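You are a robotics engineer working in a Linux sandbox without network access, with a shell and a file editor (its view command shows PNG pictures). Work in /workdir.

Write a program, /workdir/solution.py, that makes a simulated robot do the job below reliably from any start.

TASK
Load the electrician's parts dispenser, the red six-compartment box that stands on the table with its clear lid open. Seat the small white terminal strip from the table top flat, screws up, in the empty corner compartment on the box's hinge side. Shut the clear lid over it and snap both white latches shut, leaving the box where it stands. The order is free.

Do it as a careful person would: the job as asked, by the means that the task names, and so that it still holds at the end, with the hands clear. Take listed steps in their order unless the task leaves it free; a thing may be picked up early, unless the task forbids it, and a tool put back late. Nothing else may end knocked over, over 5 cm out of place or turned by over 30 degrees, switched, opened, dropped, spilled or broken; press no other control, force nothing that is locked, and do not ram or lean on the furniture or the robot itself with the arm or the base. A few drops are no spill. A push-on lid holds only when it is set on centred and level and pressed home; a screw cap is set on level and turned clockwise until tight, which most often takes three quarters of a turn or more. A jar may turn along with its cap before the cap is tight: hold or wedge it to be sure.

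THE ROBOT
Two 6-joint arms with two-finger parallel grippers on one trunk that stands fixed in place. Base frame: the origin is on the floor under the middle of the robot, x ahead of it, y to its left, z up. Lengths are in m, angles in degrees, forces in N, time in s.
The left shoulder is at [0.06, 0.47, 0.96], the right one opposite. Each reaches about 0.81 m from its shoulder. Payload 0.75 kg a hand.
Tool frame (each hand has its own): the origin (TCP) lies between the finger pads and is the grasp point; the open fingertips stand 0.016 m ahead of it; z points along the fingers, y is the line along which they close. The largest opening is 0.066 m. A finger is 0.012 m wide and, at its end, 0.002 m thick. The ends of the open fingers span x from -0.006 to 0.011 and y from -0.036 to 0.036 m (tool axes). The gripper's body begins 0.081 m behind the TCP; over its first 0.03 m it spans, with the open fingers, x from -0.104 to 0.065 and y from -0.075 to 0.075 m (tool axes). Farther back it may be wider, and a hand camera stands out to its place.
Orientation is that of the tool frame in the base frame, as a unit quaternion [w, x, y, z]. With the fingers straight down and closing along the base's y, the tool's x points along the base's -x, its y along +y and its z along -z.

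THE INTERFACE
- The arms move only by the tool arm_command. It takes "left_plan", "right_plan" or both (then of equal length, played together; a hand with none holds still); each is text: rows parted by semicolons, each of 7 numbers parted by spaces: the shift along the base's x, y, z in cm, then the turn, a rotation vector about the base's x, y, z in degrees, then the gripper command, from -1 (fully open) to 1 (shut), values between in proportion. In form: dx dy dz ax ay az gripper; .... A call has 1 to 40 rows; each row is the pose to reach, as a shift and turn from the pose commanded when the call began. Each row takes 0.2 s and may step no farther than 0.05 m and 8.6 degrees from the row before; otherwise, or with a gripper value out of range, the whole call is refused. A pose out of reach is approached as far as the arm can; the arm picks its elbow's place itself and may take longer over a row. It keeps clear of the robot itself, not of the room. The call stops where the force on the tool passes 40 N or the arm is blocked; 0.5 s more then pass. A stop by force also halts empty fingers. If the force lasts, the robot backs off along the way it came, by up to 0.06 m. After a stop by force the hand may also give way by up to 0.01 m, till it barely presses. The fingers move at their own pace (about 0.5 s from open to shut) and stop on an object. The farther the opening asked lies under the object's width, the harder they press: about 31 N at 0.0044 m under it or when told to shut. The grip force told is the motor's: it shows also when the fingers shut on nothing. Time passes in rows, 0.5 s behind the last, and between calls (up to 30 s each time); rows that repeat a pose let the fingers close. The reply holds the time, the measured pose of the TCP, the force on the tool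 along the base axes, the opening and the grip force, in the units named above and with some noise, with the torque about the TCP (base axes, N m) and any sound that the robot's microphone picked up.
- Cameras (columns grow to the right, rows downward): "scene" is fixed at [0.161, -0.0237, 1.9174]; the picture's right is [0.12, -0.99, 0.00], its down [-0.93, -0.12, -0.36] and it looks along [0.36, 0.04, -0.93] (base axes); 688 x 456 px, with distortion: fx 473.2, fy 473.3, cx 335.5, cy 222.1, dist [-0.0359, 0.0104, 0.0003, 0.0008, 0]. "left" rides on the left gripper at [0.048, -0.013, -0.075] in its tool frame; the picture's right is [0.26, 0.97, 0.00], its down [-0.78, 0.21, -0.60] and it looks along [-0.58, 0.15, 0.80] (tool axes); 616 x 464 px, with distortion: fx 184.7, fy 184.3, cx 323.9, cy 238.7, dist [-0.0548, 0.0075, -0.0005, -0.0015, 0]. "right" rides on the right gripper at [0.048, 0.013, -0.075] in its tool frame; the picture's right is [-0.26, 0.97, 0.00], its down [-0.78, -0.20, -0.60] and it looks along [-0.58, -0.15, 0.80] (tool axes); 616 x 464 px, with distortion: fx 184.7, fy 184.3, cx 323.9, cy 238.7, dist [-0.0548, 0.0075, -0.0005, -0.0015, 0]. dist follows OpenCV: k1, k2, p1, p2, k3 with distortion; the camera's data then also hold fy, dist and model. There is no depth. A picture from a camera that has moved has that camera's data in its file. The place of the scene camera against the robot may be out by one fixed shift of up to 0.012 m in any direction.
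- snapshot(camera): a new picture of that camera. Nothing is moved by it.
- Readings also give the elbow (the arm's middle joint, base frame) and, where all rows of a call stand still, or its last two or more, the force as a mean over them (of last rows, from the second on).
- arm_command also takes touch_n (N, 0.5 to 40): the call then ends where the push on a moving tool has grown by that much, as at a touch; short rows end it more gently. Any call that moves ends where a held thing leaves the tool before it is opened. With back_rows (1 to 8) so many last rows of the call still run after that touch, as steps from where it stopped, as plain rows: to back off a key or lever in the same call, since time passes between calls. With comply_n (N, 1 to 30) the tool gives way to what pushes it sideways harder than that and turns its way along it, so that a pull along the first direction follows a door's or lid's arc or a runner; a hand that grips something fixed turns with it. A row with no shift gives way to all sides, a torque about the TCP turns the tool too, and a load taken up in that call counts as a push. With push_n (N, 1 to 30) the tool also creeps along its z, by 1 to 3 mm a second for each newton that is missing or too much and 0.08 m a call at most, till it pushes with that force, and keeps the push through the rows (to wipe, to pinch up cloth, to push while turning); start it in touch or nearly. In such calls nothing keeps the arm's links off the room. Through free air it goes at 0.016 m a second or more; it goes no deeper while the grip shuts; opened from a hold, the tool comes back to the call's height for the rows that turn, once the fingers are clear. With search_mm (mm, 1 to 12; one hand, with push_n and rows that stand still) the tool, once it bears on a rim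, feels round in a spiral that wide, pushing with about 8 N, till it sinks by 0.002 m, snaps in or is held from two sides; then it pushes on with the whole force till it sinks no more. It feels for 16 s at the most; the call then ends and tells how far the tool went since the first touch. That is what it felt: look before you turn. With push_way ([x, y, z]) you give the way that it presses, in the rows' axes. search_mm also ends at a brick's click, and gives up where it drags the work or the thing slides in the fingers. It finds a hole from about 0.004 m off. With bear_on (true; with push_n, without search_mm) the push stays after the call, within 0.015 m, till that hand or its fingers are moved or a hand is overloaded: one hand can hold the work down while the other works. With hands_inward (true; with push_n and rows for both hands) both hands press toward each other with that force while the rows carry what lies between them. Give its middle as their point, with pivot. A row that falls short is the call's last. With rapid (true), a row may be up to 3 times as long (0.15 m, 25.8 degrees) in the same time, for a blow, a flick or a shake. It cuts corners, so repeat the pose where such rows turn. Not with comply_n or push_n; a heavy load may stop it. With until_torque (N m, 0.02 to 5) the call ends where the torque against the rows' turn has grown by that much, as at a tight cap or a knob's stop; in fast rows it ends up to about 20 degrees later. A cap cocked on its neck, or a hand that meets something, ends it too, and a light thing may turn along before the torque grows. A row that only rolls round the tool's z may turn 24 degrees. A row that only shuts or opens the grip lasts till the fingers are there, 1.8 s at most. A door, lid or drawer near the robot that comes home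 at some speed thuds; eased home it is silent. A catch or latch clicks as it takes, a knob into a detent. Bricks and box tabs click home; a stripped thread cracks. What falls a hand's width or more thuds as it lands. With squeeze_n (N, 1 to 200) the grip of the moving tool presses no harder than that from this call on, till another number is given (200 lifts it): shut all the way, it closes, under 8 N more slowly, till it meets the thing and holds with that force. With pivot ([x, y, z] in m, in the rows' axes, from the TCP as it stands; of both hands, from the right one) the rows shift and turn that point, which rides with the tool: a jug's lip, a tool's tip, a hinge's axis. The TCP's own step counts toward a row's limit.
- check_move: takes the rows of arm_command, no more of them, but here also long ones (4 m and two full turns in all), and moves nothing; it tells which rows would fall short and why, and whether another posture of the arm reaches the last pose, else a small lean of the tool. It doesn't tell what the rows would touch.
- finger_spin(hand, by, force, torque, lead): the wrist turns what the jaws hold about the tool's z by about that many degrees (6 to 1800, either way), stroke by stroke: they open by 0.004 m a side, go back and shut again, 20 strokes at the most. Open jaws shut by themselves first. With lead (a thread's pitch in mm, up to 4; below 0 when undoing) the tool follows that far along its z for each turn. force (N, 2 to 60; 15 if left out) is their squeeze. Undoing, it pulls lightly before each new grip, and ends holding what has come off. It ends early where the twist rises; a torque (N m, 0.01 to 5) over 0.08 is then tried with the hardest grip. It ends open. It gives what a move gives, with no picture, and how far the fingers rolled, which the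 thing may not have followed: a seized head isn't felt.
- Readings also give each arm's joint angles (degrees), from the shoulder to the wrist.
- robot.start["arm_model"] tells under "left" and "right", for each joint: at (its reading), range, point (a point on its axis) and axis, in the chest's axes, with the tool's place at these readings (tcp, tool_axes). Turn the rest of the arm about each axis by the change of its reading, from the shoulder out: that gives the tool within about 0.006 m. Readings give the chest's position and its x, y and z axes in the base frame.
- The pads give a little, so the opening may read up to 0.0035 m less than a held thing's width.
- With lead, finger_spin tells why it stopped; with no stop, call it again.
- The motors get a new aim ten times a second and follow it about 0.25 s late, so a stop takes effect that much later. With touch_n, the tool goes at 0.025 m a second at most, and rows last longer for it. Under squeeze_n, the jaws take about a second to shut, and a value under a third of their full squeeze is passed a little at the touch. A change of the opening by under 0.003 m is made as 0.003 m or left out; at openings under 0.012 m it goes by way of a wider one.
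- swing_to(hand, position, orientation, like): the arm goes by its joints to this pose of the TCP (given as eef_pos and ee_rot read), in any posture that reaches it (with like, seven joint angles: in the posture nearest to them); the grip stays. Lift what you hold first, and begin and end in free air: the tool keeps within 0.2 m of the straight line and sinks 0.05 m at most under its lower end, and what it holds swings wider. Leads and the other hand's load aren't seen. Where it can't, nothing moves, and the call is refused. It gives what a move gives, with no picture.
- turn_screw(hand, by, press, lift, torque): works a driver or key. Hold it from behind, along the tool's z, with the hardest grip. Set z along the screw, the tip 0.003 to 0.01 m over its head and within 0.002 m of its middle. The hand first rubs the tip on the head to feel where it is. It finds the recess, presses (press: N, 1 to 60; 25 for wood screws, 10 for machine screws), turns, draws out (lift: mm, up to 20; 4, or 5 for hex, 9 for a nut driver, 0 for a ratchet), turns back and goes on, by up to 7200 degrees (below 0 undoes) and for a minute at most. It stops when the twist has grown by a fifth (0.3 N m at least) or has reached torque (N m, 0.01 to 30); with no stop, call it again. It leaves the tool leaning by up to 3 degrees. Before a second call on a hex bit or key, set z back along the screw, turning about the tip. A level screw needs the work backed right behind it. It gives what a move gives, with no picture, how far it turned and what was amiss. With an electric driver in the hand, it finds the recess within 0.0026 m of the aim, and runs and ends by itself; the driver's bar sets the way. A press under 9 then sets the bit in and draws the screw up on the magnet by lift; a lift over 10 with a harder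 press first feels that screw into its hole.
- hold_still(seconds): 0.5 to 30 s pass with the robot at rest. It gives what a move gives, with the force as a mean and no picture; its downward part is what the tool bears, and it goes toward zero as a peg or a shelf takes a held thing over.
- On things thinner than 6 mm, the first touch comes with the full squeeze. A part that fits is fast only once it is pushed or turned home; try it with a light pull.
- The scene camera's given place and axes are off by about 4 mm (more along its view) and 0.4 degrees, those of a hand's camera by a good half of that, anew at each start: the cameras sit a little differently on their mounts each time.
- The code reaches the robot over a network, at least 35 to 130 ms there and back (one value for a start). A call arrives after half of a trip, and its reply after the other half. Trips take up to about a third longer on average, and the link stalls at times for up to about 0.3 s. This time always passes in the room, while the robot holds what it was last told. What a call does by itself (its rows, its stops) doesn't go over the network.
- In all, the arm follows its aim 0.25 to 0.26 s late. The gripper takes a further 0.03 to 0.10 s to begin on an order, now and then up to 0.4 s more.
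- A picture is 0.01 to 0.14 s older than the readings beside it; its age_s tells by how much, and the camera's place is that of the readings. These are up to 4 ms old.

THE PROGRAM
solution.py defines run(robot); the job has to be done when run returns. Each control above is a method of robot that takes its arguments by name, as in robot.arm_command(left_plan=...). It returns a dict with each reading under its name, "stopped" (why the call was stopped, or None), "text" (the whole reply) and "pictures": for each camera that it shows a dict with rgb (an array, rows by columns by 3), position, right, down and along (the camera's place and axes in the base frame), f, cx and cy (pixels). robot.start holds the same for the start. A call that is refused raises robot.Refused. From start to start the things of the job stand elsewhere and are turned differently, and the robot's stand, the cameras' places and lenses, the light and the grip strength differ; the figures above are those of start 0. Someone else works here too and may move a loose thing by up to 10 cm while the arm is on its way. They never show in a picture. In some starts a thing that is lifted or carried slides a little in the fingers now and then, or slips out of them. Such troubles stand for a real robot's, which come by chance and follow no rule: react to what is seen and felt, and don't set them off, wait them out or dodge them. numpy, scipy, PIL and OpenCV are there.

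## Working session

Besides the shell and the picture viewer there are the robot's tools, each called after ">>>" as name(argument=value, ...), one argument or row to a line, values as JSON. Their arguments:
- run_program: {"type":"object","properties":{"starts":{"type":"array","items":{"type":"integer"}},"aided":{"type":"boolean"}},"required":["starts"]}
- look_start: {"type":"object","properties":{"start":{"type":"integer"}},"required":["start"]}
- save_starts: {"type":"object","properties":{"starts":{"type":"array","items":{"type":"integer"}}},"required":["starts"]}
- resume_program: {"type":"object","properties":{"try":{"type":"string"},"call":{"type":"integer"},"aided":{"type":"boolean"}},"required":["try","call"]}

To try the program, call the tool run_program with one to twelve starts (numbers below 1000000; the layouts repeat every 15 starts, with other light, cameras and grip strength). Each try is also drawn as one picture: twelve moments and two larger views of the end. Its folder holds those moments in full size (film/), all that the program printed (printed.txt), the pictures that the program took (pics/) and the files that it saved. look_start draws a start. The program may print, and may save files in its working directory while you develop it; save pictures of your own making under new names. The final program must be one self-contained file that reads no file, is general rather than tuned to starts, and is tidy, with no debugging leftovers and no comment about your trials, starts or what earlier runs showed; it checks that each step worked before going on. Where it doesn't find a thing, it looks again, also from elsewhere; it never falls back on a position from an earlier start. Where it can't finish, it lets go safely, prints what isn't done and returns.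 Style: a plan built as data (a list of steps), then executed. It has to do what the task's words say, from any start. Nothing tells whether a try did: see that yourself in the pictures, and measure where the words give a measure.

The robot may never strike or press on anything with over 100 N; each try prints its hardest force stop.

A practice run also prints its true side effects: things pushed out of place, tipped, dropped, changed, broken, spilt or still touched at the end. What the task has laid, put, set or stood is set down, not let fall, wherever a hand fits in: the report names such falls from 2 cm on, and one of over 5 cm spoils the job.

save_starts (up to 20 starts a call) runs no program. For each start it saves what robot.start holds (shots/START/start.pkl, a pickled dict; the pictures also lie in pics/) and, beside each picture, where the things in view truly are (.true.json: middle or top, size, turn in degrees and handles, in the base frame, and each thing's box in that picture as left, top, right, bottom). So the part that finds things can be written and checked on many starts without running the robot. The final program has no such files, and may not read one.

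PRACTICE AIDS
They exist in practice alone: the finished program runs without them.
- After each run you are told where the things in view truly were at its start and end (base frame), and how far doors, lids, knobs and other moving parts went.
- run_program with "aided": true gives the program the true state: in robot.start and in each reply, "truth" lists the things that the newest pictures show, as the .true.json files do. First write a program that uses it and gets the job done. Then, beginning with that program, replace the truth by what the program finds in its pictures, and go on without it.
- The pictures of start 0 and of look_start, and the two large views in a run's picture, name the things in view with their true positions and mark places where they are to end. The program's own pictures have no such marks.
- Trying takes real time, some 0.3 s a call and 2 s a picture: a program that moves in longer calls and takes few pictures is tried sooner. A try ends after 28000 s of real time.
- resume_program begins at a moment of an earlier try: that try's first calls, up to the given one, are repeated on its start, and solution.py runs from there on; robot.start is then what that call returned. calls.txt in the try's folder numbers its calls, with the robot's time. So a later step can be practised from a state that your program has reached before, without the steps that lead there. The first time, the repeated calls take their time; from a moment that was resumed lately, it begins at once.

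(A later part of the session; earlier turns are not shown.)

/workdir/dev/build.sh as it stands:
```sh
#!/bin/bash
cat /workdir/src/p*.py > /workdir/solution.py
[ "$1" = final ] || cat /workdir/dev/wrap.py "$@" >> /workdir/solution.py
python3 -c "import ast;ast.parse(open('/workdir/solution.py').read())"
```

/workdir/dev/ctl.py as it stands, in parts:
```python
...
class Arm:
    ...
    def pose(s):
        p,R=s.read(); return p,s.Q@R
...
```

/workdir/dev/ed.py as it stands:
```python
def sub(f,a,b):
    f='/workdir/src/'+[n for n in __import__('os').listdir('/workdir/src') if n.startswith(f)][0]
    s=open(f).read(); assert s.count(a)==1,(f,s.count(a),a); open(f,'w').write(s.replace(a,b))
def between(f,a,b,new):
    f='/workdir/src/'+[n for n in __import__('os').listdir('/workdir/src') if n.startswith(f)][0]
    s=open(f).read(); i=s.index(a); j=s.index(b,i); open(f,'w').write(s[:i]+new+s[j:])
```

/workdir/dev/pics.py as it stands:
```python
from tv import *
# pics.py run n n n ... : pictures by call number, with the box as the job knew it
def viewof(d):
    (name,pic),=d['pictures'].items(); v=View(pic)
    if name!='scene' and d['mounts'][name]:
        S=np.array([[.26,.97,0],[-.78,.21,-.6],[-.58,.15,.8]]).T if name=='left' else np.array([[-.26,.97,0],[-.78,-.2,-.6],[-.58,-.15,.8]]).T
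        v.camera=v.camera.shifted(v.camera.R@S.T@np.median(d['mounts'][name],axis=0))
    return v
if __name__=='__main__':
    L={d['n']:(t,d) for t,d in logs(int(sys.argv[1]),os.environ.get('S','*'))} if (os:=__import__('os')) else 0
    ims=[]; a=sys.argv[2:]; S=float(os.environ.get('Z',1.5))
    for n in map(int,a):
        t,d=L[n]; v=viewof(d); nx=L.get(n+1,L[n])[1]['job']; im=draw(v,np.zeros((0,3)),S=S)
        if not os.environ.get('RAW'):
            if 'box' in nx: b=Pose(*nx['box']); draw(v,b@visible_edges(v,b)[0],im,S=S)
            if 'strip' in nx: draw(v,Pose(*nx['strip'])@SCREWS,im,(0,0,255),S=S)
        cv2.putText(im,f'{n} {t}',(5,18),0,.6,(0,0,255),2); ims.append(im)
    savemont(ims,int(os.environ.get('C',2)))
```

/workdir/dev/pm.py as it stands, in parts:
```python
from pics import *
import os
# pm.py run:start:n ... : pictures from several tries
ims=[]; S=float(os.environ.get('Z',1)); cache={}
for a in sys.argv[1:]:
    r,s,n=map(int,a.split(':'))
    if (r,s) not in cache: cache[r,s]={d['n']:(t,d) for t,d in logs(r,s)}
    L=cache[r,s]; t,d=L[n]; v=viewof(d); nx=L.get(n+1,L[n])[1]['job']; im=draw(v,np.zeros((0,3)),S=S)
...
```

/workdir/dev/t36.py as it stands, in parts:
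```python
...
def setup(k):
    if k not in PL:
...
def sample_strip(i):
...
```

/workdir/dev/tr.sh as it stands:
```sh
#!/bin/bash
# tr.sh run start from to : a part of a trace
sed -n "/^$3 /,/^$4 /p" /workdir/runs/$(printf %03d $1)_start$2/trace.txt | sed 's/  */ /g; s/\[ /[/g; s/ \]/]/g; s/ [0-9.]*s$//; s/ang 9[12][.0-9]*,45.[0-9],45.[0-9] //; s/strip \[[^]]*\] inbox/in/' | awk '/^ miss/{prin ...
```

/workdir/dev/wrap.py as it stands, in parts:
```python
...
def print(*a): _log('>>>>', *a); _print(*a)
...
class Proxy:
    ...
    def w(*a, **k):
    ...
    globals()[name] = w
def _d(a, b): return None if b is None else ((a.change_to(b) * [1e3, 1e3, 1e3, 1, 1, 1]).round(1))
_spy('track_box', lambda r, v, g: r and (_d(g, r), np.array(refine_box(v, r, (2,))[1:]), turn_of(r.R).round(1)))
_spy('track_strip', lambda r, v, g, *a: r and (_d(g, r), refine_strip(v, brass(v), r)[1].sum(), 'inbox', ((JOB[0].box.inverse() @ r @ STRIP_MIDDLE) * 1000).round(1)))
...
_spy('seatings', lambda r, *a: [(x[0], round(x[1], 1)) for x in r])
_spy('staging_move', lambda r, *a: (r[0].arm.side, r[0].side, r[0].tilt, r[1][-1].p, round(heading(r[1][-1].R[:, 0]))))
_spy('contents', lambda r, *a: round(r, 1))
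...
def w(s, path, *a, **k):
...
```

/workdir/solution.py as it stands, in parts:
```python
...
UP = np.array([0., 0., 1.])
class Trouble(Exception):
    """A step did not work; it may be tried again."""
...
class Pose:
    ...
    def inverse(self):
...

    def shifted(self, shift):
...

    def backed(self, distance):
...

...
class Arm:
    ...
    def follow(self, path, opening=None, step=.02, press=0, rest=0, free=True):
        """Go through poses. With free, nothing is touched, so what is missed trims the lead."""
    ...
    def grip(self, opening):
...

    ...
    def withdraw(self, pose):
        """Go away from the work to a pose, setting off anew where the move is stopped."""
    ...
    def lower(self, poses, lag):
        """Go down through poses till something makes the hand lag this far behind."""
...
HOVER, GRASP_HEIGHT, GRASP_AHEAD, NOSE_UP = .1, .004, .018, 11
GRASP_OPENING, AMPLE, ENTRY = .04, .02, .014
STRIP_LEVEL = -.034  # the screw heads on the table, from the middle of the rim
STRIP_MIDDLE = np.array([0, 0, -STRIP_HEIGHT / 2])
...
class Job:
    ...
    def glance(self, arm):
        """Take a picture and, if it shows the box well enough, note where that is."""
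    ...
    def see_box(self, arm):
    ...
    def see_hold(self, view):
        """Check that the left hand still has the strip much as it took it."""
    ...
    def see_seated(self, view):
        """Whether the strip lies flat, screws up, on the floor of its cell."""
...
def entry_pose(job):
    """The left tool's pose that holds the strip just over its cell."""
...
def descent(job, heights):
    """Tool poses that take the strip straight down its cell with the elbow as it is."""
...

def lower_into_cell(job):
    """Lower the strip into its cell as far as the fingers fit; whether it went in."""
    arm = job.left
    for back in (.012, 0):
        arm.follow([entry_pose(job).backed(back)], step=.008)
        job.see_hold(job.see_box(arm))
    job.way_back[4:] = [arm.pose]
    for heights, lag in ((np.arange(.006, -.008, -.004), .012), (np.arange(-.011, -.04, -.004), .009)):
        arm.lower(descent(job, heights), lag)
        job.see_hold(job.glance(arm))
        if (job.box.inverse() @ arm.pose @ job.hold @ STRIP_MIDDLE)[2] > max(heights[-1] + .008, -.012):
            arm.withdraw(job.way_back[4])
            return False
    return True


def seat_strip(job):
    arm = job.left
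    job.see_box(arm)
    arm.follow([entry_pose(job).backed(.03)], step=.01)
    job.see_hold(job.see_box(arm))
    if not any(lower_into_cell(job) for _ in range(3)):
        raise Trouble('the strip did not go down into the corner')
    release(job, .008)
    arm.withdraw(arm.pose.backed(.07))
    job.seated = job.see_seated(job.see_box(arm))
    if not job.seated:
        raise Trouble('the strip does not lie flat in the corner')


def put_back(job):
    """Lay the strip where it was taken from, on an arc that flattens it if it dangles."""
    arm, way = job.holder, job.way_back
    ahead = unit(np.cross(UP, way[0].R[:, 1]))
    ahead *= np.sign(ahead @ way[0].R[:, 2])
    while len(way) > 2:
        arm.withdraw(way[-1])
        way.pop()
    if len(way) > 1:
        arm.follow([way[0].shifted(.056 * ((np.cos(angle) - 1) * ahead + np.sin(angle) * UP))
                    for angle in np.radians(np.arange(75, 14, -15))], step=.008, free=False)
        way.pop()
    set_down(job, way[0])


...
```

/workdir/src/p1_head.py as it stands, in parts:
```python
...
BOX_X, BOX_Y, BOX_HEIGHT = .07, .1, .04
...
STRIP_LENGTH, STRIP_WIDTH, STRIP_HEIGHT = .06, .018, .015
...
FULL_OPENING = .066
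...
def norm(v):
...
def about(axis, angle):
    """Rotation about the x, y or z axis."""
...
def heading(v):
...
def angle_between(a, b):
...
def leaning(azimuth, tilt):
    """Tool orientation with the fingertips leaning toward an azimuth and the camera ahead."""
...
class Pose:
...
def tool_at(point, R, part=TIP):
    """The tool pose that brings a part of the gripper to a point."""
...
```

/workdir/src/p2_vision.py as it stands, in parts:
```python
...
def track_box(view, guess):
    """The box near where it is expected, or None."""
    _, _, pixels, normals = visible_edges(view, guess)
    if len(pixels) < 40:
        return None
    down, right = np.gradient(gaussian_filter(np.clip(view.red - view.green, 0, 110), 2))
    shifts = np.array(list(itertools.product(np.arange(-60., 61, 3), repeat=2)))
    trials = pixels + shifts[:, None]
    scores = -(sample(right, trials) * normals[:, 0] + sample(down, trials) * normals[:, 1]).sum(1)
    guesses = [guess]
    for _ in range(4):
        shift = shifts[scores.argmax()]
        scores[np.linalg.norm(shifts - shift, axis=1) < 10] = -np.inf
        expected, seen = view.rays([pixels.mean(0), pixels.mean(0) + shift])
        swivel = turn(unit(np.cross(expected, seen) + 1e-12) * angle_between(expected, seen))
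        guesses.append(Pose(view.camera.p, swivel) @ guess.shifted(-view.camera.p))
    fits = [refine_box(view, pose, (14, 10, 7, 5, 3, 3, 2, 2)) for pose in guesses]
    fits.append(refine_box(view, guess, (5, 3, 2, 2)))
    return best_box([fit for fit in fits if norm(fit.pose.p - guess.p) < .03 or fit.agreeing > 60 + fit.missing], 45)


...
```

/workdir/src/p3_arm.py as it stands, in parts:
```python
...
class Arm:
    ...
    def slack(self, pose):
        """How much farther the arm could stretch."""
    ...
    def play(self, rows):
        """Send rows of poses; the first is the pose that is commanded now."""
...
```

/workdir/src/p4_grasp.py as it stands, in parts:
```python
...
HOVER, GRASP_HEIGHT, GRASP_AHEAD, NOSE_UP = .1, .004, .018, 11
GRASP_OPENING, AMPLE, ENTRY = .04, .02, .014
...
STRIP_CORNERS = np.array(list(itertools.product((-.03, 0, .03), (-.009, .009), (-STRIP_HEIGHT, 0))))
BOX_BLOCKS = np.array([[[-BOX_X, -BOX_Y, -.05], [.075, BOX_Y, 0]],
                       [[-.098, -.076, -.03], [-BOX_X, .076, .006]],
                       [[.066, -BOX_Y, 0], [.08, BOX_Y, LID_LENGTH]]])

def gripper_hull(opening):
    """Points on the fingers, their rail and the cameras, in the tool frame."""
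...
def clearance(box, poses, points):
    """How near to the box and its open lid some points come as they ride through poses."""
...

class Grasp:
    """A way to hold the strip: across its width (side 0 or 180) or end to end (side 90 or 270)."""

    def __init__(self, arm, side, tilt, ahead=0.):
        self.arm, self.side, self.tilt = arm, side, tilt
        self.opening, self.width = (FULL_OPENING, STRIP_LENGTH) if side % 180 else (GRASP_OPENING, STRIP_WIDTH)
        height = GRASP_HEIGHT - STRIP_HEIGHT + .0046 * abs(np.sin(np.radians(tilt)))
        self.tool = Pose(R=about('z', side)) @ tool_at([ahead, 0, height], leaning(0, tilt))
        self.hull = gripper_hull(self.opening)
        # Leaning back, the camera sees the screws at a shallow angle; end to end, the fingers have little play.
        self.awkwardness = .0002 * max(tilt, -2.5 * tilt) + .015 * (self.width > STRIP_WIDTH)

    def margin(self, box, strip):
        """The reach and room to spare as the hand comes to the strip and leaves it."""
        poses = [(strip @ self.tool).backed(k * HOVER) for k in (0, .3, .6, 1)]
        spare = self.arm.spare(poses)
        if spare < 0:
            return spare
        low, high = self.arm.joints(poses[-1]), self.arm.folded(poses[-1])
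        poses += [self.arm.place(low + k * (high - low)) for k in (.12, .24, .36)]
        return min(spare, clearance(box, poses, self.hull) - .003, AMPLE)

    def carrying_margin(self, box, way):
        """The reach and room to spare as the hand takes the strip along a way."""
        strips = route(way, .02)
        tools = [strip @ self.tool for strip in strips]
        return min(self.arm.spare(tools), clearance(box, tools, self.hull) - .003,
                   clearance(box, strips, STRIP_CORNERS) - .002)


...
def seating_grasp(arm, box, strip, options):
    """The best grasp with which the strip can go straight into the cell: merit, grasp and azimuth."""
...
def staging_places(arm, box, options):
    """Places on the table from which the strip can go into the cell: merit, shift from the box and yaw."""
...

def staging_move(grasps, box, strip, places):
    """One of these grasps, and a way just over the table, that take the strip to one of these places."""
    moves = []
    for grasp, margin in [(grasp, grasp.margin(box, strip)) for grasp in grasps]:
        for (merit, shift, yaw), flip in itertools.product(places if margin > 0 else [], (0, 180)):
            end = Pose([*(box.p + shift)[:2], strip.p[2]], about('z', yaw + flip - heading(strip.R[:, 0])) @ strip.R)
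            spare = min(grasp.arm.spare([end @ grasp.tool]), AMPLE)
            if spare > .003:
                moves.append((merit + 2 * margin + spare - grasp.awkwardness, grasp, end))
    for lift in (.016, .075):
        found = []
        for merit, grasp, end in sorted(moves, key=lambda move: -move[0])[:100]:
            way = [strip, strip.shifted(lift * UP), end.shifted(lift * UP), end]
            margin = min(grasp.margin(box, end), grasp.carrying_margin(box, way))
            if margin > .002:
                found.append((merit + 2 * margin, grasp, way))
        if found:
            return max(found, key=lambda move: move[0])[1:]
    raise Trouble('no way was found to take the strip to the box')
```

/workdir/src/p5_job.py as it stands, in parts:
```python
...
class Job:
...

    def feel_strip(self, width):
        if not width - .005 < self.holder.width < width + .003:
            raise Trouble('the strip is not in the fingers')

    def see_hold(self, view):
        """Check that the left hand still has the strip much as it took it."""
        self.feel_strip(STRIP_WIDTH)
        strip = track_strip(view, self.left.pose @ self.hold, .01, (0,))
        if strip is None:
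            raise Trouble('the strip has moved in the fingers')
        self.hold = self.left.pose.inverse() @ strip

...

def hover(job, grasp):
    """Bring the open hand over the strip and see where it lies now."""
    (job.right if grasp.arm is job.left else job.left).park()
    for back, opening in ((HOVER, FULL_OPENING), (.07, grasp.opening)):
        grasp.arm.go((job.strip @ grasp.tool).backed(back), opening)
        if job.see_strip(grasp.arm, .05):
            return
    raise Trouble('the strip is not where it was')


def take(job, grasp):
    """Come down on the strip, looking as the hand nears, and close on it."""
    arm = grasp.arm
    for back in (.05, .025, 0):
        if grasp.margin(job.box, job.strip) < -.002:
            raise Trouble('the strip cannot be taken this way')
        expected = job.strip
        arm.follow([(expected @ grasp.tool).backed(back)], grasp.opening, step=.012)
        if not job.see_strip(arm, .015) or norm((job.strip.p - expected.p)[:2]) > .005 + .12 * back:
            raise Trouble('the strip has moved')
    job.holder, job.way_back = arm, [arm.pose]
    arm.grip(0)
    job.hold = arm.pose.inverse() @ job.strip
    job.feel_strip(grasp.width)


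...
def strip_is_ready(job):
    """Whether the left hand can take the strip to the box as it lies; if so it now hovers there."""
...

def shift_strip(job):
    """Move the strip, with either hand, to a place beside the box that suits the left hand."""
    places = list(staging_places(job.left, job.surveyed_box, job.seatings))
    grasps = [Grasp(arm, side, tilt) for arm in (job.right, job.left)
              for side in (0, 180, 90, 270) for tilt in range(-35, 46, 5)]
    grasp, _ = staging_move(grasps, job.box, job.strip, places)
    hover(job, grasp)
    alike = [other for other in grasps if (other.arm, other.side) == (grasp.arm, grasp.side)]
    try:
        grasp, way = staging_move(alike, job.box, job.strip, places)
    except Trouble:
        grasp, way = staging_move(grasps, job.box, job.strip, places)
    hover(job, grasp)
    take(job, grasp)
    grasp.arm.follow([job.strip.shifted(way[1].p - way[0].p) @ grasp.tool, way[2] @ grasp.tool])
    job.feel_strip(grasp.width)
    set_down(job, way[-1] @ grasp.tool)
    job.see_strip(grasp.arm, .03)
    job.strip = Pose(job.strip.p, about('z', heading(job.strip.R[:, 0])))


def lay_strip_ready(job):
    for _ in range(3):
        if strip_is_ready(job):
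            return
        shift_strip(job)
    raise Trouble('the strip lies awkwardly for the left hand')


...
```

```bash
cd /workdir/dev; ./tr.sh 27 117 65 81 | head -40; python3 pm.py 27:117:77 27:117:81
```

```text
65 seat_strip>lower_into_cell>follow l 95.2 [0.6332 0.1006 0.9529] w 0.0169 33.0 Fz -5.8 | box [0.586 0.173 0.929] [0. 5.9 0.] in [37. -69. 14.] y142.0 t13 miss [2. -1.1 1.1 -0.2 -0.6 -0.2] q [30. 50. 39. 11. 57. 171.]
 track_box (([0.3,0.9,-0.,0.1,-0.,-0.1]),([80,17]),([-1.4,7.3,1.8]))
 track_strip (([0.,0.,0.,0.1,-0.1,-0.]),np.int64(12),'inbox',([37.2,-70.2,15.4]))
67 seat_strip>lower_into_cell>lower>follow l 96.8 [0.6288 0.1033 0.9407] w 0.0169 32.8 Fz 4.6 | box [0.586 0.173 0.929] [0. 5.9 0.] in [34. -66. 2.] y142.0 t11 miss [-1.8 1.3 -2.7 0.4 0.2 -0.2] q [30. 50. 39. 11. 58. 171.]
68 seat_strip>lower_into_cell>lower>follow l 97.7 [0.6299 0.1021 0.9392] w 0.0169 32.7 Fz -4.1 | box [0.586 0.173 0.929] [0. 5.9 0.] in [35. -67. 1.] y142.0 t11 miss [-0.2 0.2 -0.3 0.2 0. -0.3] q [30. 51. 39. 11. 58. 170.]
69 seat_strip>lower_into_cell>lower>follow l 98.5 [0.6316 0.101 0.9399] w 0.0169 33.2 Fz 3.5 | box [0.586 0.173 0.929] [0. 5.9 0.] in [36. -69. 2.] y142.0 t12 miss [2. -0.7 4.5 -0.6 -0.7 0.2] q [30. 51. 39. 11. 57. 171.]
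70 seat_strip>lower_into_cell>lower>follow l 99.3 [0.6302 0.1015 0.9349] w 0.0169 33.1 Fz 2.5 | box [0.586 0.173 0.929] [0. 5.9 0.] in [36. -68. -3.] y142.0 t11 miss [1. -0.1 3.5 -0.2 -0.3 0.3] q [30. 51. 39. 11. 58. 171.]
 track_box (([0.1,0.4,0.5,0.,0.2,0.]),([69,12]),([-1.4,7.5,1.8]))
 track_strip (([-0.,0.,-0.1,0.7,-0.2,-0.1]),np.int64(12),'inbox',([35.8,-68.8,-2.6]))
72 seat_strip>lower_into_cell>lower>follow l 101.0 [0.6263 0.1026 0.9209] w 0.0169 32.8 Fz -2.8 | box [0.586 0.173 0.929] [0. 5.9 0.] in [33. -67. -17.] y142.0 t9 miss [-2.5 0.9 -5.8 0.4 1.1 0.] q [30. 52. 38. 11. 59. 171.]
73 seat_strip>lower_into_cell>lower>follow l 101.7 [0.6274 0.1022 0.9142] w 0.0169 32.9 Fz -2.6 | box [0.586 0.173 0.929] [0. 5.9 0.] in [35. -67. -24.] y142.0 t9 miss [-0.5 0.8 -4.5 0.3 0.6 0.1] q [30. 53. 38. 10. 59. 171.]
74 seat_strip>lower_into_cell>lower>follow l 102.5 [0.6282 0.1005 0.9139] w 0.0169 32.7 Fz 1.9 | box [0.586 0.174 0.928] [-0. 5.5 0.5] in [34. -70. -24.] y142.0 t9 miss [1.3 -0.7 3.2 -0.1 -0.2 -0.2] q [30. 53. 39. 11. 58. 171.]
75 seat_strip>lower_into_cell>lower>follow l 103.2 [0.6278 0.1 0.9141] w 0.0169 33.1 Fz 3.3 | box [0.586 0.174 0.928] [-0. 5.5 0.5] in [34. -70. -24.] y142.0 t9 miss [1.4 -1.1 7.3 -0.5 -0.5 -0.3] q [30. 52. 40. 11. 57. 170.]
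76 seat_strip>lower_into_cell>lower>follow l 104.0 [0.6281 0.0997 0.9136] w 0.0169 32.7 Fz 3.8 | box [0.585 0.172 0.928] [1.4 3.7 0.5] in [35. -70. -23.] y142.0 t10 miss [2.3 -1.3 10.8 -0.7 -0.7 0.2] q [30. 52. 41. 11. 56. 171.]
 track_box (([-0.6,-0.9,-0.1,1.5,-1.8,0.1]),([67,9]),([0.1,5.7,2.]))
 track_strip (([0.,0.,0.1,-1.5,2.6,-0.6]),np.int64(11),'inbox',([35.7,-69.8,-22.9]))
78 seat_strip>release>follow l 105.5 [0.6279 0.0997 0.9136] w 0.0169 33.3 Fz 2.7  miss [-1.4 0.9 -0.4 0.1 0.2 -0.1] q [30. 52. 41. 11. 56. 171.]
79 seat_strip>release>grip l 107.0 [0.6279 0.0988 0.9138] w 0.0233 0.0 Fz 2.3 | box [0.578 0.17 0.928] [0.7 4.7 5.1] in [37. -70. -30.] y146.0 t4
80 seat_strip>withdraw>follow l 109.4 [0.6008 0.1261 0.9656] w 0.0232 0.0 Fz -2.6 | box [0.551 0.196 0.982] [1.1 5.7 5.1] in [36. -70. -29.] y147.0 t6 miss [-0.8 -0.6 -6.8 0.3 0.8 0.3] q [30. 40. 53. 11. 56. 170.]
 track_box None
>>>> Could not seat the strip: the box is not where it was.
82 clear_hands>park>withdraw>follow l 112.1 [0.5761 0.1517 1.0194] w 0.0231 0.2 Fz 0.7 | box [0.527 0.222 1.036] [1.1 6.1 5.6] in [35. -70. -31.] y147.0 t6 miss [-0.4 -0.8 -5.3 0. 0.7 -0.] q [28. 31. 59. 12. 60. 170.]
83 clear_hands>park>travel>swing l 113.8 [0.296 0.3427 1.1671] w 0.0231 0.1 Fz 5.7 | box [0.263 0.398 1.227] [26.3 25.9 4.2] in [38. -71. -30.] y148.0 t37
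84 clear_hands>park>travel>swing l 116.3 [0.2737 0.3129 1.1665] w 0.023 0.1 Fz 0.3 | box [0.333 0.285 1.226] [44.6 -19.8 -130.5] in [38. -71. -30.] y7.0 t38
85 clear_hands>park>travel>swing l 117.3 [0.2947 0.2965 1.1988] w 0.023 0.1 Fz -17.3 | box [0.353 0.269 1.259] [44.7 -20.1 -130.8] in [38. -70. -30.] y7.0 t38
87 find_box>overviews>travel>swing r 118.5 [0.3192 -0.4704 1.1707] w 0.066 0.0 Fz -13.5 | box [0.354 0.268 1.26] [44.7 -20.3 -130.4] in [38. -72. -30.] y7.0 t38
88 find_box>overviews>travel>swing r 121.4 [0.2733 -0.3223 1.1714] w 0.066 0.0 Fz -4.2 | box [0.354 0.268 1.261] [44.9 -20.2 -130.3] in [38. -72. -30.] y7.0 t39
89 find_box>overviews>travel>swing r 122.8 [0.4377 -0.2045 1.1955] w 0.066 0.0 Fz -13.8 | box [0.354 0.269 1.261] [44.8 -20.3 -130.] in [38. -72. -30.] y7.0 t39
91 find_box>overviews>travel>swing r 124.2 [0.2785 -0.317 1.1693] w 0.066 0.0 Fz 8.6 
92 find_box>overviews>travel>swing r 125.4 [0.2131 -0.2543 1.169] w 0.066 0.2 Fz 2.9 
93 find_box>overviews>travel>swing r 126.7 [0.3241 -0.0916 1.1961] w 0.066 0.0 Fz -13.6 | box [0.354 0.269 1.261] [44.8 -20.3 -130.] in [37. -71. -30.] y7.0 t39
95 overviews>park>travel>swing r 128.2 [0.2129 -0.2515 1.1697] w 0.066 0.1 Fz 9.0 
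96 overviews>park>travel>swing r 131.1 [0.3241 -0.4697 1.1686] w 0.066 0.1 Fz 11.8 
97 overviews>park>travel>swing r 131.9 [0.3033 -0.4697 1.1599] w 0.066 0.0 Fz 10.1 
98 find_box>overviews>travel>swing l 133.0 [0.2746 0.312 1.1664] w 0.0229 0.1 Fz 8.1 | box [0.334 0.285 1.227] [44.7 -19.2 -130.6] in [38. -71. -31.] y7.0 t38
99 find_box>overviews>travel>swing l 135.4 [0.2775 0.3171 1.1663] w 0.0232 0.0 Fz -1.3 | box [0.252 0.375 1.226] [28.3 25.1 -1.5] in [37. -71. -31.] y142.0 t38
100 find_box>overviews>travel>swing l 136.8 [0.4373 0.2039 1.1933] w 0.0236 0.0 Fz -16.3 | box [0.395 0.273 1.225] [13.5 5.2 0.6] in [37. -71. -30.] y143.0 t14
102 find_box>overviews>travel>swing l 138.7 [0.2788 0.3168 1.169] w 0.0249 0.0 Fz 8.8 thud, thud, thud, thud | box [0.282 0.25 0.094] [-10.5 -28.9 14.5] ang 38.5,54.3,19.2 in [-299. 71. 81.] y119.0 t10
103 find_box>overviews>travel>swing l 139.9 [0.2128 0.2542 1.1687] w 0.0249 0.0 Fz 0.3 thud, thud | box [0.319 0.281 0.042] [-0.1 0.2 36.1] ang -0.0,55.3,21.3 in [-302. 170. -36.] y121.0 t0
```

View /tmp/m.png

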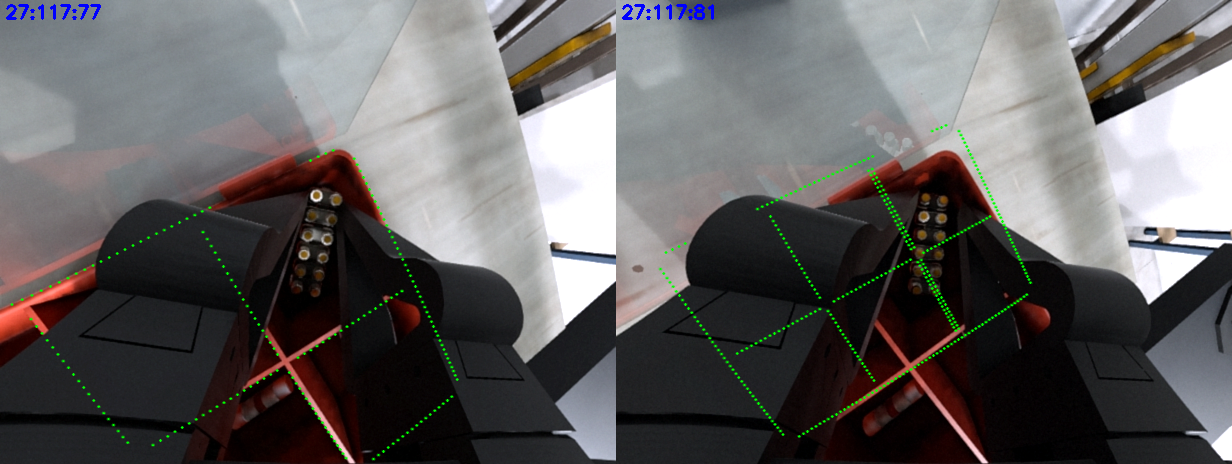

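```bash
cd /workdir/dev; cp -r ../src src_027; cat > /tmp/e.py <<'EOF'
from ed import *
between('p5','def lower_into_cell(job):','def put_back(job):','''def lower_into_cell(job):
    """Lower the strip into its cell as far as the fingers fit; whether it went in."""
    arm = job.left
    for back in (.012, 0):
        arm.follow([entry_pose(job).backed(back)], step=.008)
        job.see_hold(job.see_box(arm))
    job.way_back[4:] = [arm.pose]
    for heights, lag, needed in (((.006, .002, -.002, -.006), .012, .002), ((-.013, -.017, -.021, -.025), .009, -.012)):
        arm.lower(descent(job, heights), lag)
        job.see_hold(job.glance(arm))
        if (job.box.inverse() @ arm.pose @ job.hold @ STRIP_MIDDLE)[2] > needed:
            arm.withdraw(job.way_back[4])
            return False
    return True


def leave_cell(job):
    """Let go and back out, with the fingers off the cell's walls lest they take the box along."""
    arm, job.holder = job.left, None
    start, level = arm.pose, job.box.p[2]
    for _ in range(6):
        arm.grip(LOOSE + .003)
        free = arm.width > LOOSE + .001
        arm.grip(min(arm.width - .001, LOOSE))
        arm.withdraw(arm.pose.backed(.02) if free else arm.pose.shifted(.005 * UP))
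        job.glance(arm)
        if job.box.p[2] > level + .008:
            arm.withdraw(start)
            arm.grip(arm.width - .003)
            arm.withdraw(start.shifted(.008 * UP))
        elif free:
            break
    arm.withdraw(start.backed(.07))


def seat_strip(job):
    arm = job.left
    job.see_box(arm)
    arm.follow([entry_pose(job).backed(.03)], step=.01)
    job.see_hold(job.see_box(arm))
    if not any(lower_into_cell(job) for _ in range(3)):
        raise Trouble('the strip did not go down into the corner')
    leave_cell(job)
    job.seated = job.see_seated(job.see_box(arm))
    if not job.seated:
        raise Trouble('the strip does not lie flat in the corner')


''')
sub('p4','GRASP_OPENING, AMPLE, ENTRY = .04, .02, .014','GRASP_OPENING, LOOSE, AMPLE, ENTRY = .04, .021, .02, .014')
EOF
PYTHONPATH=. python3 /tmp/e.py && ./build.sh && grep -n "def leave_cell" ../solution.py
```

```text
1086:def leave_cell(job):
```

>>> resume_program(
  try="027_start117",
  call=1,
  aided=true,
)

```text
start 117: the program ran to its end; ended at 0 s after 0 calls; force stops 0; side effects: none; picture: runs/028_start117/film.png
truly, at the start (base frame, m): terminal strip middle [0.425, 0.014, 0.887], turned 173.0 degrees; empty corner of the wiring compartment box top [0.616, 0.109, 0.888], turned -90.0 degrees; wiring compartment box lid middle [0.67, 0.174, 0.995], turned to 91.9 degrees (shut 0.0, open 92.0); wiring compartment box left latch middle [0.498, 0.235, 0.928], turned to 45.5 degrees (shut 0.0, open 80.0); wiring compartment box right latch middle [0.499, 0.111, 0.928], turned to 45.3 degrees (shut 0.0, open 80.0); voltage pen switch middle [0.498, 0.372, 0.903], slid to 0.0 (shut 0.0, open 0.01); voltage pen middle [0.51, 0.331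, 0.889], turned -74.0 degrees; cartridge fuse middle [0.548, 0.176, 0.899], turned -87.0 degrees; wiring compartment box middle [0.583, 0.174, 0.908], turned -90.0 degrees; wire connector middle [0.553, 0.105, 0.9], turned -97.0 degrees; cartridge fuse middle [0.617, 0.236, 0.892], turned -88.0 degrees
truly, at the end (base frame, m): terminal strip middle [0.425, 0.014, 0.887], turned 173.0 degrees; empty corner of the wiring compartment box top [0.616, 0.109, 0.888], turned -90.0 degrees; wiring compartment box lid middle [0.67, 0.174, 0.995], turned to 91.9 degrees (shut 0.0, open 92.0); wiring compartment box left latch middle [0.498, 0.235, 0.928], turned to 45.5 degrees (shut 0.0, open 80.0); wiring compartment box right latch middle [0.499, 0.111, 0.928], turned to 45.3 degrees (shut 0.0, open 80.0); voltage pen switch middle [0.498, 0.372, 0.903], slid to 0.0 (shut 0.0, open 0.01); voltage pen middle [0.51, 0.331, 0.889], turned -74.0 degrees; cartridge fuse middle [0.548, 0.176, 0.899], turned -87.0 degrees; wiring compartment box middle [0.583, 0.174, 0.908], turned -90.0 degrees; wire connector middle [0.553, 0.105, 0.9], turned -97.0 degrees; cartridge fuse middle [0.617, 0.236, 0.892], turned -88.0 degrees
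truly, parts that move: wiring compartment box lid turns from 0 (shut) to 92 (open) degrees: 91.9 at the start, 91.9 to 91.9 on the way, 91.9 at the end; wiring compartment box left latch turns from 0 (shut) to 80 (open) degrees: 45.5 at the start, 45.5 to 45.5 on the way, 45.5 at the end; wiring compartment box right latch turns from 0 (shut) to 80 (open) degrees: 45.3 at the start, 45.3 to 45.3 on the way, 45.3 at the end; voltage pen switch slides from 0 (shut) to 10 (open) mm: 0 at the start, 0 to 0 on the way, 0 at the end
_run(Proxy(robot))
         ~~~~^^^^^^^^^^^^^^
  File "solution.py", line 1275, in run
    job, goals = Job(robot), [step.goal for step in PLAN]
                 ~~~^^^^^^^
  File "solution.py", line 1344, in w
    def w(s, robot): _init(s, robot); JOB.append(s)
                     ~~~~~^^^^^^^^^^
  File "solution.py", line 856, in __init__
    self.left, self.right = Arm(robot, 'left'), Arm(robot, 'right')
                                                ~~~^^^^^^^^^^^^^^^^
  File "solution.py", line 544, in __init__
    self.camera = self.pose.inverse() @ View(robot.start['pictures'][side]).camera
                                             ~~~~~~~~~~~~~~~~~~~~~~~^^^^^^
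KeyError: 'right'
```

```bash
cd /workdir/dev; cat tv.py | head -50; time python3 t36.py 450
```

```text
import sys,pickle,glob,json,time
exec(''.join(open(f).read() for f in sorted(glob.glob('/workdir/src/p*.py'))))
np.set_printoptions(precision=4,suppress=True,linewidth=170)
def things(k):
    T={}
    for f in glob.glob(f'/workdir/shots/{k}/pics/*.true.json'):
        for x in json.load(open(f))['things']: T[x['name']]=x
    return T
def logs(run,start='*'): return pickle.load(open(glob.glob(f'/workdir/runs/{run:03d}_start{start}')[0]+'/log.pkl','rb'))
def draw(v,P,img=None,col=(0,255,0),S=2,r=4):
    if img is None: img=cv2.resize(np.clip(v.rgb,0,255).astype(np.uint8),None,fx=S,fy=S,interpolation=cv2.INTER_CUBIC)
    for p in v.project(P): cv2.circle(img,(int((p[0]+.5)*S*4),int((p[1]+.5)*S*4)),r,col,-1,cv2.LINE_AA,2)
    return img
def savemont(ims,cols,out='/tmp/m.png'):
    h=max(i.shape[0] for i in ims); w=max(i.shape[1] for i in ims)
    W=np.zeros((h*((len(ims)+cols-1)//cols),w*cols,3),np.uint8)
    for k,i in enumerate(ims): W[k//cols*h:k//cols*h+i.shape[0],k%cols*w:k%cols*w+i.shape[1]]=i
    cv2.imwrite(out,W[...,::-1])
class Fake:
    def __init__(s,k): s.start=pickle.load(open(f'/workdir/shots/{k}/start.pkl','rb'))
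def layout(k):
    T=things(k); s=T['terminal strip']; g=np.array(T['empty corner of the wiring compartment box']['top']); R=about('y',5.9)
    return Pose(g-R@[CELL_X,-CELL_Y,FLOOR],R),Pose([*s['centre'][:2],.895],about('z',s['yaw']))
Counter({'across': 293, 'direct': 96, 'end': 48, 'none': 13})
none(0) (14, [85, -103], 67, 10)
none(3) (7, [-126, -4], 139, 24)
none(0) (8, [61, -131], 1, 22)
none(0) (7, [-41, -146], 100, 15)
none(0) (10, [126, -125], 18, 38)
none(0) (14, [113, -185], 67, 73)
none(0) (8, [64, -129], 1, 20)
none(0) (8, [96, -135], 1, 27)
none(0) (12, [-22, -147], 114, 16)
none(0) (14, [76, -152], 67, 24)
none(0) (14, [78, -171], 67, 42)
none(0) (10, [132, -98], 18, 33)
none(0) (14, [62, -166], 67, 35)
real	2m38.812s
user	5m9.256s
sys	0m0.712s
```

```bash
cd /workdir/dev; cat > t37.py <<'EOF'
from t36 import *
C=[(14,[85,-103],67),(7,[-126,-4],139),(8,[61,-131],1),(7,[-41,-146],100),(10,[126,-125],18),(14,[113,-185],67),(8,[64,-129],1),(8,[96,-135],1),(12,[-22,-147],114),(14,[76,-152],67),(14,[78,-171],67),(10,[132,-98],18),(14,[62,-166],67),(14,[-94,-91],105)]
for k,xy,yaw in C:
    L,R,box,_,op,pl=setup(k); strip=Pose([*(box.p[:2]+np.array(xy)/1e3),.895],about('z',yaw))
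    out=[]
    for opening in (.04,.028):
        G=[]
        for arm in (R,L):
            for side in (0,180,90,270):
                for ahead in ((0,) if side%180 else (-.02,0,.02)):
                    for tilt in range(-45,51,5):
                        g=Grasp(arm,side,tilt,ahead); g.ahead=ahead
                        if not side%180: g.opening=opening; g.hull=gripper_hull(opening)
                        G.append((g.margin(box,strip),arm.side[0],side,ahead,tilt,round(1e3*arm.slack(strip@g.tool))))
        b=max(G); out.append((round(b[0]*1e3,1),)+b[1:]+(sum(g[0]>.002 for g in G),))
    print(k,xy,yaw,box.p[:2].round(2),*out)
EOF
python3 t37.py
```

```text
14 [85, -103] 67 [0.54 0.22] (np.float64(-3.0), 'l', 270, 0, 50, 105, np.int64(0)) (np.float64(-3.0), 'l', 270, 0, 50, 105, np.int64(0))
7 [-126, -4] 139 [0.59 0.17] (np.float64(19.2), 'l', 0, 0.02, -35, 232, np.int64(14)) (20.0, 'l', 0, 0.02, -30, 214, np.int64(19))
8 [61, -131] 1 [0.54 0.12] (np.float64(-3.0), 'r', 180, 0.02, -40, 0, np.int64(0)) (np.float64(-3.0), 'r', 180, 0.02, -40, 0, np.int64(0))
7 [-41, -146] 100 [0.59 0.17] (-0.6, 'l', 270, 0, 30, 0, np.int64(0)) (-0.6, 'l', 270, 0, 30, 0, np.int64(0))
10 [126, -125] 18 [0.54 0.07] (np.float64(-3.0), 'r', 180, 0.02, -40, 12, np.int64(0)) (np.float64(-1.4), 'r', 0, -0.02, 50, 44, np.int64(0))
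14 [113, -185] 67 [0.54 0.22] (np.float64(-3.0), 'l', 270, 0, 50, 33, np.int64(0)) (np.float64(-3.0), 'l', 270, 0, 50, 33, np.int64(0))
8 [64, -129] 1 [0.54 0.12] (-0.3, 'r', 0, -0.02, 40, 0, np.int64(0)) (-0.3, 'r', 0, -0.02, 40, 0, np.int64(0))
8 [96, -135] 1 [0.54 0.12] (np.float64(-3.0), 'r', 0, -0.02, 50, 4, np.int64(0)) (np.float64(-3.0), 'r', 0, -0.02, 50, 4, np.int64(0))
12 [-22, -147] 114 [0.59 0.17] (np.float64(3.4), 'r', 270, 0, 50, 46, np.int64(1)) (np.float64(3.4), 'r', 270, 0, 50, 46, np.int64(1))
14 [76, -152] 67 [0.54 0.22] (-1.1, 'l', 90, 0, -25, -1, np.int64(0)) (-1.1, 'l', 90, 0, -25, -1, np.int64(0))
14 [78, -171] 67 [0.54 0.22] (5.7, 'r', 0, -0.02, 50, 6, np.int64(1)) (5.7, 'r', 0, -0.02, 50, 6, np.int64(1))
10 [132, -98] 18 [0.54 0.07] (np.float64(-3.0), 'r', 180, 0.02, -45, 5, np.int64(0)) (np.float64(-3.0), 'r', 180, 0.02, -45, 5, np.int64(0))
14 [62, -166] 67 [0.54 0.22] (np.float64(13.3), 'r', 0, -0.02, 50, 15, np.int64(2)) (np.float64(13.3), 'r', 0, -0.02, 50, 15, np.int64(2))
14 [-94, -91] 105 [0.54 0.22] (np.float64(7.5), 'l', 270, 0, 50, 161, np.int64(11)) (np.float64(7.5), 'l', 270, 0, 50, 161, np.int64(11))
```

```bash
cd /workdir/dev; cat > t37.py <<'EOF'
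from t36 import *
C=[(14,[85,-103],67),(7,[-126,-4],139),(8,[61,-131],1),(7,[-41,-146],100),(10,[126,-125],18),(14,[113,-185],67),(8,[64,-129],1),(8,[96,-135],1),(12,[-22,-147],114),(14,[76,-152],67),(14,[78,-171],67),(10,[132,-98],18),(14,[62,-166],67),(14,[-94,-91],105)]
def G(arm,side,skew,tilt,ahead,opening):
    g=Grasp(arm,side,tilt); g.ahead=ahead
    g.tool=Pose(R=about('z',side))@Pose([ahead,0,0],about('z',skew))@Pose(R=about('z',-side))@g.tool
    if not side%180: g.opening=opening; g.hull=gripper_hull(opening)
    return g
for k,xy,yaw in C:
    L,R,box,_,op,pl=setup(k); strip=Pose([*(box.p[:2]+np.array(xy)/1e3),.895],about('z',yaw))
    out=[]
    for skews in ((0,),(-15,15),(-30,30),(-45,45)):
        A=[]
        for arm,side,skew,ahead,tilt in itertools.product((R,L),(0,180),skews,(-.018,0,.018),range(-35,46,5)):
            g=G(arm,side,skew,tilt,ahead,.04)
            A.append((round(float(g.margin(box,strip))*1e3,1),arm.side[0],side,skew,ahead,tilt))
        out.append(max(A)+(sum(g[0]>2 for g in A),))
    print(k,xy,yaw,*[str(o).replace(' ','') for o in out])
EOF
python3 t37.py
```

```text
14 [85, -103] 67 (-56.3,'r',0,0,-0.018,45,0) (-15.3,'l',180,15,0.018,45,0) (-2.9,'l',180,30,0,30,0) (-0.8,'l',180,-45,0,-35,0)
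7 [-126, -4] 139 (17.7,'l',0,0,0.018,-35,12) (20.0,'l',180,15,-0.018,35,35) (20.0,'l',180,30,0,45,44) (20.0,'l',180,45,0,45,46)
8 [61, -131] 1 (-3.0,'r',0,0,0,45,0) (-1.0,'l',0,-15,-0.018,35,0) (3.7,'r',0,30,-0.018,45,4) (9.7,'r',0,45,0,45,11)
7 [-41, -146] 100 (-0.5,'l',0,0,0.018,-20,0) (19.7,'r',0,-15,-0.018,45,5) (20.0,'r',0,-30,0,45,13) (20.0,'r',180,-45,0.018,-35,16)
10 [126, -125] 18 (-1.5,'r',0,0,-0.018,35,0) (-0.2,'r',0,15,-0.018,45,0) (12.0,'r',0,30,-0.018,45,3) (15.2,'r',0,45,-0.018,45,2)
14 [113, -185] 67 (-28.6,'r',0,0,-0.018,45,0) (-12.4,'r',0,-15,-0.018,45,0) (-8.8,'r',0,-30,-0.018,45,0) (-5.0,'l',180,45,0,45,0)
8 [64, -129] 1 (-3.0,'r',0,0,-0.018,45,0) (-1.5,'l',0,-15,-0.018,35,0) (1.7,'r',0,30,-0.018,45,0) (8.0,'r',0,45,-0.018,45,9)
8 [96, -135] 1 (-6.9,'r',0,0,-0.018,45,0) (1.6,'r',0,15,-0.018,45,0) (7.7,'r',0,30,-0.018,45,5) (13.6,'r',0,45,0,45,5)
12 [-22, -147] 114 (-3.0,'l',180,0,0.018,45,0) (-1.5,'l',0,-15,-0.018,-35,0) (6.1,'r',0,-30,-0.018,45,2) (20.0,'r',0,-45,0,45,7)
14 [76, -152] 67 (-18.3,'r',0,0,-0.018,45,0) (-5.1,'r',0,-15,-0.018,45,0) (-3.0,'l',180,30,0.018,45,0) (-1.7,'l',0,45,-0.018,-30,0)
14 [78, -171] 67 (-8.3,'r',0,0,-0.018,45,0) (5.9,'r',0,-15,-0.018,45,1) (7.3,'r',0,-30,-0.018,45,1) (-3.0,'l',180,45,0.018,45,0)
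10 [132, -98] 18 (-3.0,'r',0,0,-0.018,45,0) (-1.4,'r',0,15,0,45,0) (-3.0,'r',0,30,-0.018,45,0) (-5.0,'r',0,45,-0.018,45,0)
14 [62, -166] 67 (1.2,'r',0,0,-0.018,45,0) (14.5,'r',0,-15,-0.018,45,1) (12.3,'r',0,-30,-0.018,45,1) (2.6,'r',0,-45,-0.018,45,1)
14 [-94, -91] 105 (-0.1,'l',0,0,0,10,0) (2.1,'r',0,-15,-0.018,45,1) (8.2,'r',0,-30,-0.018,45,6) (13.6,'r',180,-45,0.018,-35,14)
```

```bash
cd /workdir/dev; cat > /tmp/e.py <<'EOF'
from ed import *
between('p4','class Grasp:','    def margin(self, box, strip):','''class Grasp:
    """A way to hold the strip: across its width (side about 0 or 180) or end to end (side 90 or 270)."""

    def __init__(self, arm, side, tilt, ahead=0.):
        self.arm, self.side = arm, side
        along, across = about('z', side)[:2, 0]
        endwise = side % 180 == 90
        self.opening = FULL_OPENING if endwise else GRASP_OPENING
        self.widths = (.055, .063) if endwise else (.013, .021 + .018 * abs(across))
        height = GRASP_HEIGHT - STRIP_HEIGHT + .0046 * abs(np.sin(np.radians(tilt)))
        self.tool = tool_at([ahead * np.sign(along), 0, height], leaning(side, tilt))
        self.hull = gripper_hull(self.opening)
        # Leaning back, the camera sees the screws at a shallow angle; end to end, the fingers have little play.
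        self.awkwardness = .0002 * max(tilt, -2.5 * tilt) + .015 * abs(across)

''')
between('p4','def staging_move(','    moves = []','''def roomy_places(box, strip):
    """Places near the strip, as it is turned now, with room around them: merit, shift from the box and yaw."""
    for azimuth in range(0, 360, 30):
        end = strip.shifted(.06 * about('z', azimuth)[:, 0])
        if clearance(box, [end], STRIP_CORNERS) > .04:
            yield -.5 * norm(end.p - box @ [-.14, -.2, 0]), end.p - box.p, heading(strip.R[:, 0])


def staging_move(grasps, box, strip, places):
    """One of these grasps and a way just over the table that take the strip to one of these places; or None."""
''')
sub('p4',"""    raise Trouble('no way was found to take the strip to the box')
""","""    return None
""")
between('p5','def shift_strip(job):','    hover(job, grasp)\n    take(job, grasp)','''def plan_shift(job, like=None):
    """A grasp and a way to a place that suits the left hand or, from a tight spot, to one with more room."""
    arms, tilts = (job.right, job.left), range(-35, 46, 5)
    square = itertools.product(arms, (0, 180, 90, 270), tilts)
    skew = itertools.product(arms, (0, 15, -15, 30, -30, 180, 165, 195, 150, 210), tilts, (0, .018, -.018))
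    for kinds, places in ((square, staging_places(job.left, job.surveyed_box, job.seatings)),
                          (skew, roomy_places(job.box, job.strip))):
        grasps, places = [Grasp(*kind) for kind in kinds], list(places)
        alike = [grasp for grasp in grasps if like and (grasp.arm, grasp.side) == (like.arm, like.side)]
        move = staging_move(alike, job.box, job.strip, places) or staging_move(grasps, job.box, job.strip, places)
        if move:
            return move
    raise Trouble('no way was found to take the strip to the box')


def shift_strip(job):
    grasp, _ = plan_shift(job)
    hover(job, grasp)
    grasp, way = plan_shift(job, grasp)
''')
sub('p5',"""    def feel_strip(self, width):
        if not width - .005 < self.holder.width < width + .003:
""","""    def feel_strip(self, grasp):
        if not grasp.widths[0] < grasp.arm.width < grasp.widths[1]:
""")
sub('p5',"self.feel_strip(STRIP_WIDTH)","self.feel_strip(self.grasp)")
sub('p5',"""    job.hold = arm.pose.inverse() @ job.strip
    job.feel_strip(grasp.width)""","""    job.hold = arm.pose.inverse() @ job.strip
    job.feel_strip(grasp)""")
sub('p5',"    job.feel_strip(grasp.width)\n","    job.feel_strip(grasp)\n")
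sub('p5',"""    for _ in range(3):
        if strip_is_ready(job):""","""    for _ in range(4):
        if strip_is_ready(job):""")
EOF
PYTHONPATH=. python3 /tmp/e.py && sed -i "s/_spy('staging_move', lambda r, \*a: (r\[0\].arm.side, r\[0\].side, r\[0\].tilt, /_spy('staging_move', lambda r, *a: r and (r[0].arm.side, r[0].side, round(angle_between(r[0].tool.R[:, 2], -UP)), r[0].tool.p, /" wrap.py && grep -n staging_move wrap.py && ./build.sh
cat > t38.py <<'EOF'
from t36 import *
import t36,types
def one(i):
    k,strip,gap=sample_strip(i); L,R,box,_,op,pl=setup(k)
    info=(k,((strip.p-box.p)[:2]*1e3).round().astype(int).tolist(),round(heading(strip.R[:,0]))%180,round(gap*1e3))
    job=types.SimpleNamespace(left=L,right=R,box=box,surveyed_box=box,seatings=op,strip=strip); log=[]
    tv.staging_places=lambda *a:pl
    for n in range(3):
        if seating_grasp(L,box,job.strip,op)[0]>.004: return 'ok%d'%n,info,log
        t=time.time()
        try: g,w=plan_shift(job)
        except Trouble: return 'none%d'%n,info,log
        job.strip=w[-1]; log.append((g.arm.side[0],g.side,round(angle_between(g.tool.R[:,2],-UP)),((w[-1].p-box.p)[:2]*1e3).round().astype(int).tolist(),round(time.time()-t,1)))
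    return 'many',info,log
if __name__=='__main__':
    I=[i for i in range(int(sys.argv[1]))]
    R=mp.Pool(2).map(one,I,chunksize=10)
    print(collections.Counter(r[0] for r in R))
    for r in R:
        if r[0] not in ('ok0','ok1'): print(*r)
EOF
time python3 t38.py 450
```

```text
49:_spy('staging_move', lambda r, *a: r and (r[0].arm.side, r[0].side, round(angle_between(r[0].tool.R[:, 2], -UP)), r[0].tool.p, r[1][-1].p, round(heading(r[1][-1].R[:, 0]))))
Counter({'ok1': 342, 'ok0': 96, 'ok2': 7, 'none0': 5})
none0 (14, [85, -103], 67, 10) []
none0 (7, [-126, -4], 139, 24) []
ok2 (8, [61, -131], 1, 22) [('r', 30, 45, [9, -161], 0.4), ('r', 90, 40, [-120, -160], 0.5)]
ok2 (10, [126, -125], 18, 38) [('r', 210, 45, [74, -155], 0.7), ('r', 0, 35, [-120, -185], 0.6)]
none0 (14, [113, -185], 67, 73) []
ok2 (8, [64, -129], 1, 20) [('r', 30, 45, [12, -159], 0.5), ('r', 90, 40, [-120, -160], 0.8)]
ok2 (8, [96, -135], 1, 27) [('r', 30, 45, [44, -165], 0.6), ('r', 0, 35, [-120, -185], 0.6)]
ok2 (12, [-22, -147], 114, 16) [('r', 150, 45, [-74, -177], 0.6), ('r', 90, 25, [-120, -160], 0.4)]
none0 (14, [76, -152], 67, 24) []
ok2 (14, [78, -171], 67, 42) [('r', 150, 45, [26, -201], 0.4), ('r', 180, 45, [-120, -160], 0.9)]
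none0 (10, [132, -98], 18, 33) []
ok2 (14, [62, -166], 67, 35) [('r', 165, 45, [10, -196], 0.3), ('r', 180, 40, [-120, -160], 0.6)]
real	2m58.548s
user	5m47.823s
sys	0m0.690s
```

```bash
cd /workdir/dev; cat > /tmp/e.py <<'EOF'
from ed import *
sub('p4',"""                       [[-.098, -.076, -.03], [-BOX_X, .076, .006]],
""","""                       [[-.098, -.076, -.03], [-BOX_X, -.048, .006]],
                       [[-.098, .048, -.03], [-BOX_X, .076, .006]],
""")
sub('p4',"for lift in (.016, .075):","for lift in (.016, .075, .005):")
EOF
PYTHONPATH=. python3 /tmp/e.py && ./build.sh; time python3 t38.py 900
```

```text
Counter({'ok1': 673, 'ok0': 202, 'ok2': 14, 'none0': 11})
none0 (14, [85, -103], 67, 10) []
ok2 (8, [61, -131], 1, 22) [('r', 30, 45, [9, -161], 0.5), ('r', 90, 40, [-120, -160], 0.6)]
ok2 (10, [126, -125], 18, 38) [('r', 210, 45, [74, -155], 0.3), ('r', 0, 35, [-120, -185], 0.3)]
none0 (14, [113, -185], 67, 73) []
ok2 (8, [64, -129], 1, 20) [('r', 30, 45, [12, -159], 0.3), ('r', 90, 40, [-120, -160], 0.5)]
ok2 (8, [96, -135], 1, 27) [('r', 30, 45, [44, -165], 0.3), ('r', 0, 35, [-120, -185], 0.4)]
none0 (14, [76, -152], 67, 24) []
ok2 (14, [78, -171], 67, 42) [('r', 150, 45, [26, -201], 0.5), ('r', 180, 45, [-120, -160], 0.9)]
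none0 (10, [132, -98], 18, 33) []
ok2 (14, [62, -166], 67, 35) [('r', 165, 45, [10, -196], 0.3), ('r', 180, 40, [-120, -160], 0.7)]
ok2 (8, [62, -130], 1, 21) [('r', 30, 45, [10, -160], 0.4), ('r', 90, 40, [-120, -160], 0.5)]
none0 (14, [83, -163], 67, 37) []
none0 (8, [49, -120], 1, 11) []
ok2 (10, [145, -147], 18, 67) [('r', 210, 45, [93, -177], 0.3), ('r', 180, 30, [-120, -185], 0.3)]
none0 (14, [74, -135], 67, 11) []
none0 (10, [114, -105], 18, 16) []
ok2 (13, [78, -120], 56, 11) [('r', 0, 40, [48, -172], 0.8), ('r', 180, 35, [-120, -160], 0.6)]
ok2 (13, [90, -108], 56, 15) [('r', 0, 45, [90, -168], 0.4), ('r', 0, 40, [-120, -210], 0.4)]
none0 (14, [66, -149], 67, 19) []
none0 (8, [49, -121], 1, 12) []
ok2 (8, [71, -145], 1, 36) [('r', 30, 45, [19, -175], 0.6), ('r', 0, 30, [-120, -160], 0.5)]
ok2 (14, [53, -171], 67, 40) [('r', 165, 45, [1, -201], 1.1), ('r', 180, 35, [-120, -160], 0.8)]
none0 (8, [62, -120], 1, 11) []
ok2 (14, [91, -192], 67, 67) [('r', 165, 45, [31, -192], 0.6), ('r', 180, 45, [-120, -160], 0.5)]
ok2 (14, [74, -173], 67, 43) [('r', 165, 45, [22, -203], 0.3), ('r', 180, 40, [-120, -160], 0.5)]
real	4m47.735s
user	9m24.466s
sys	0m0.680s
```

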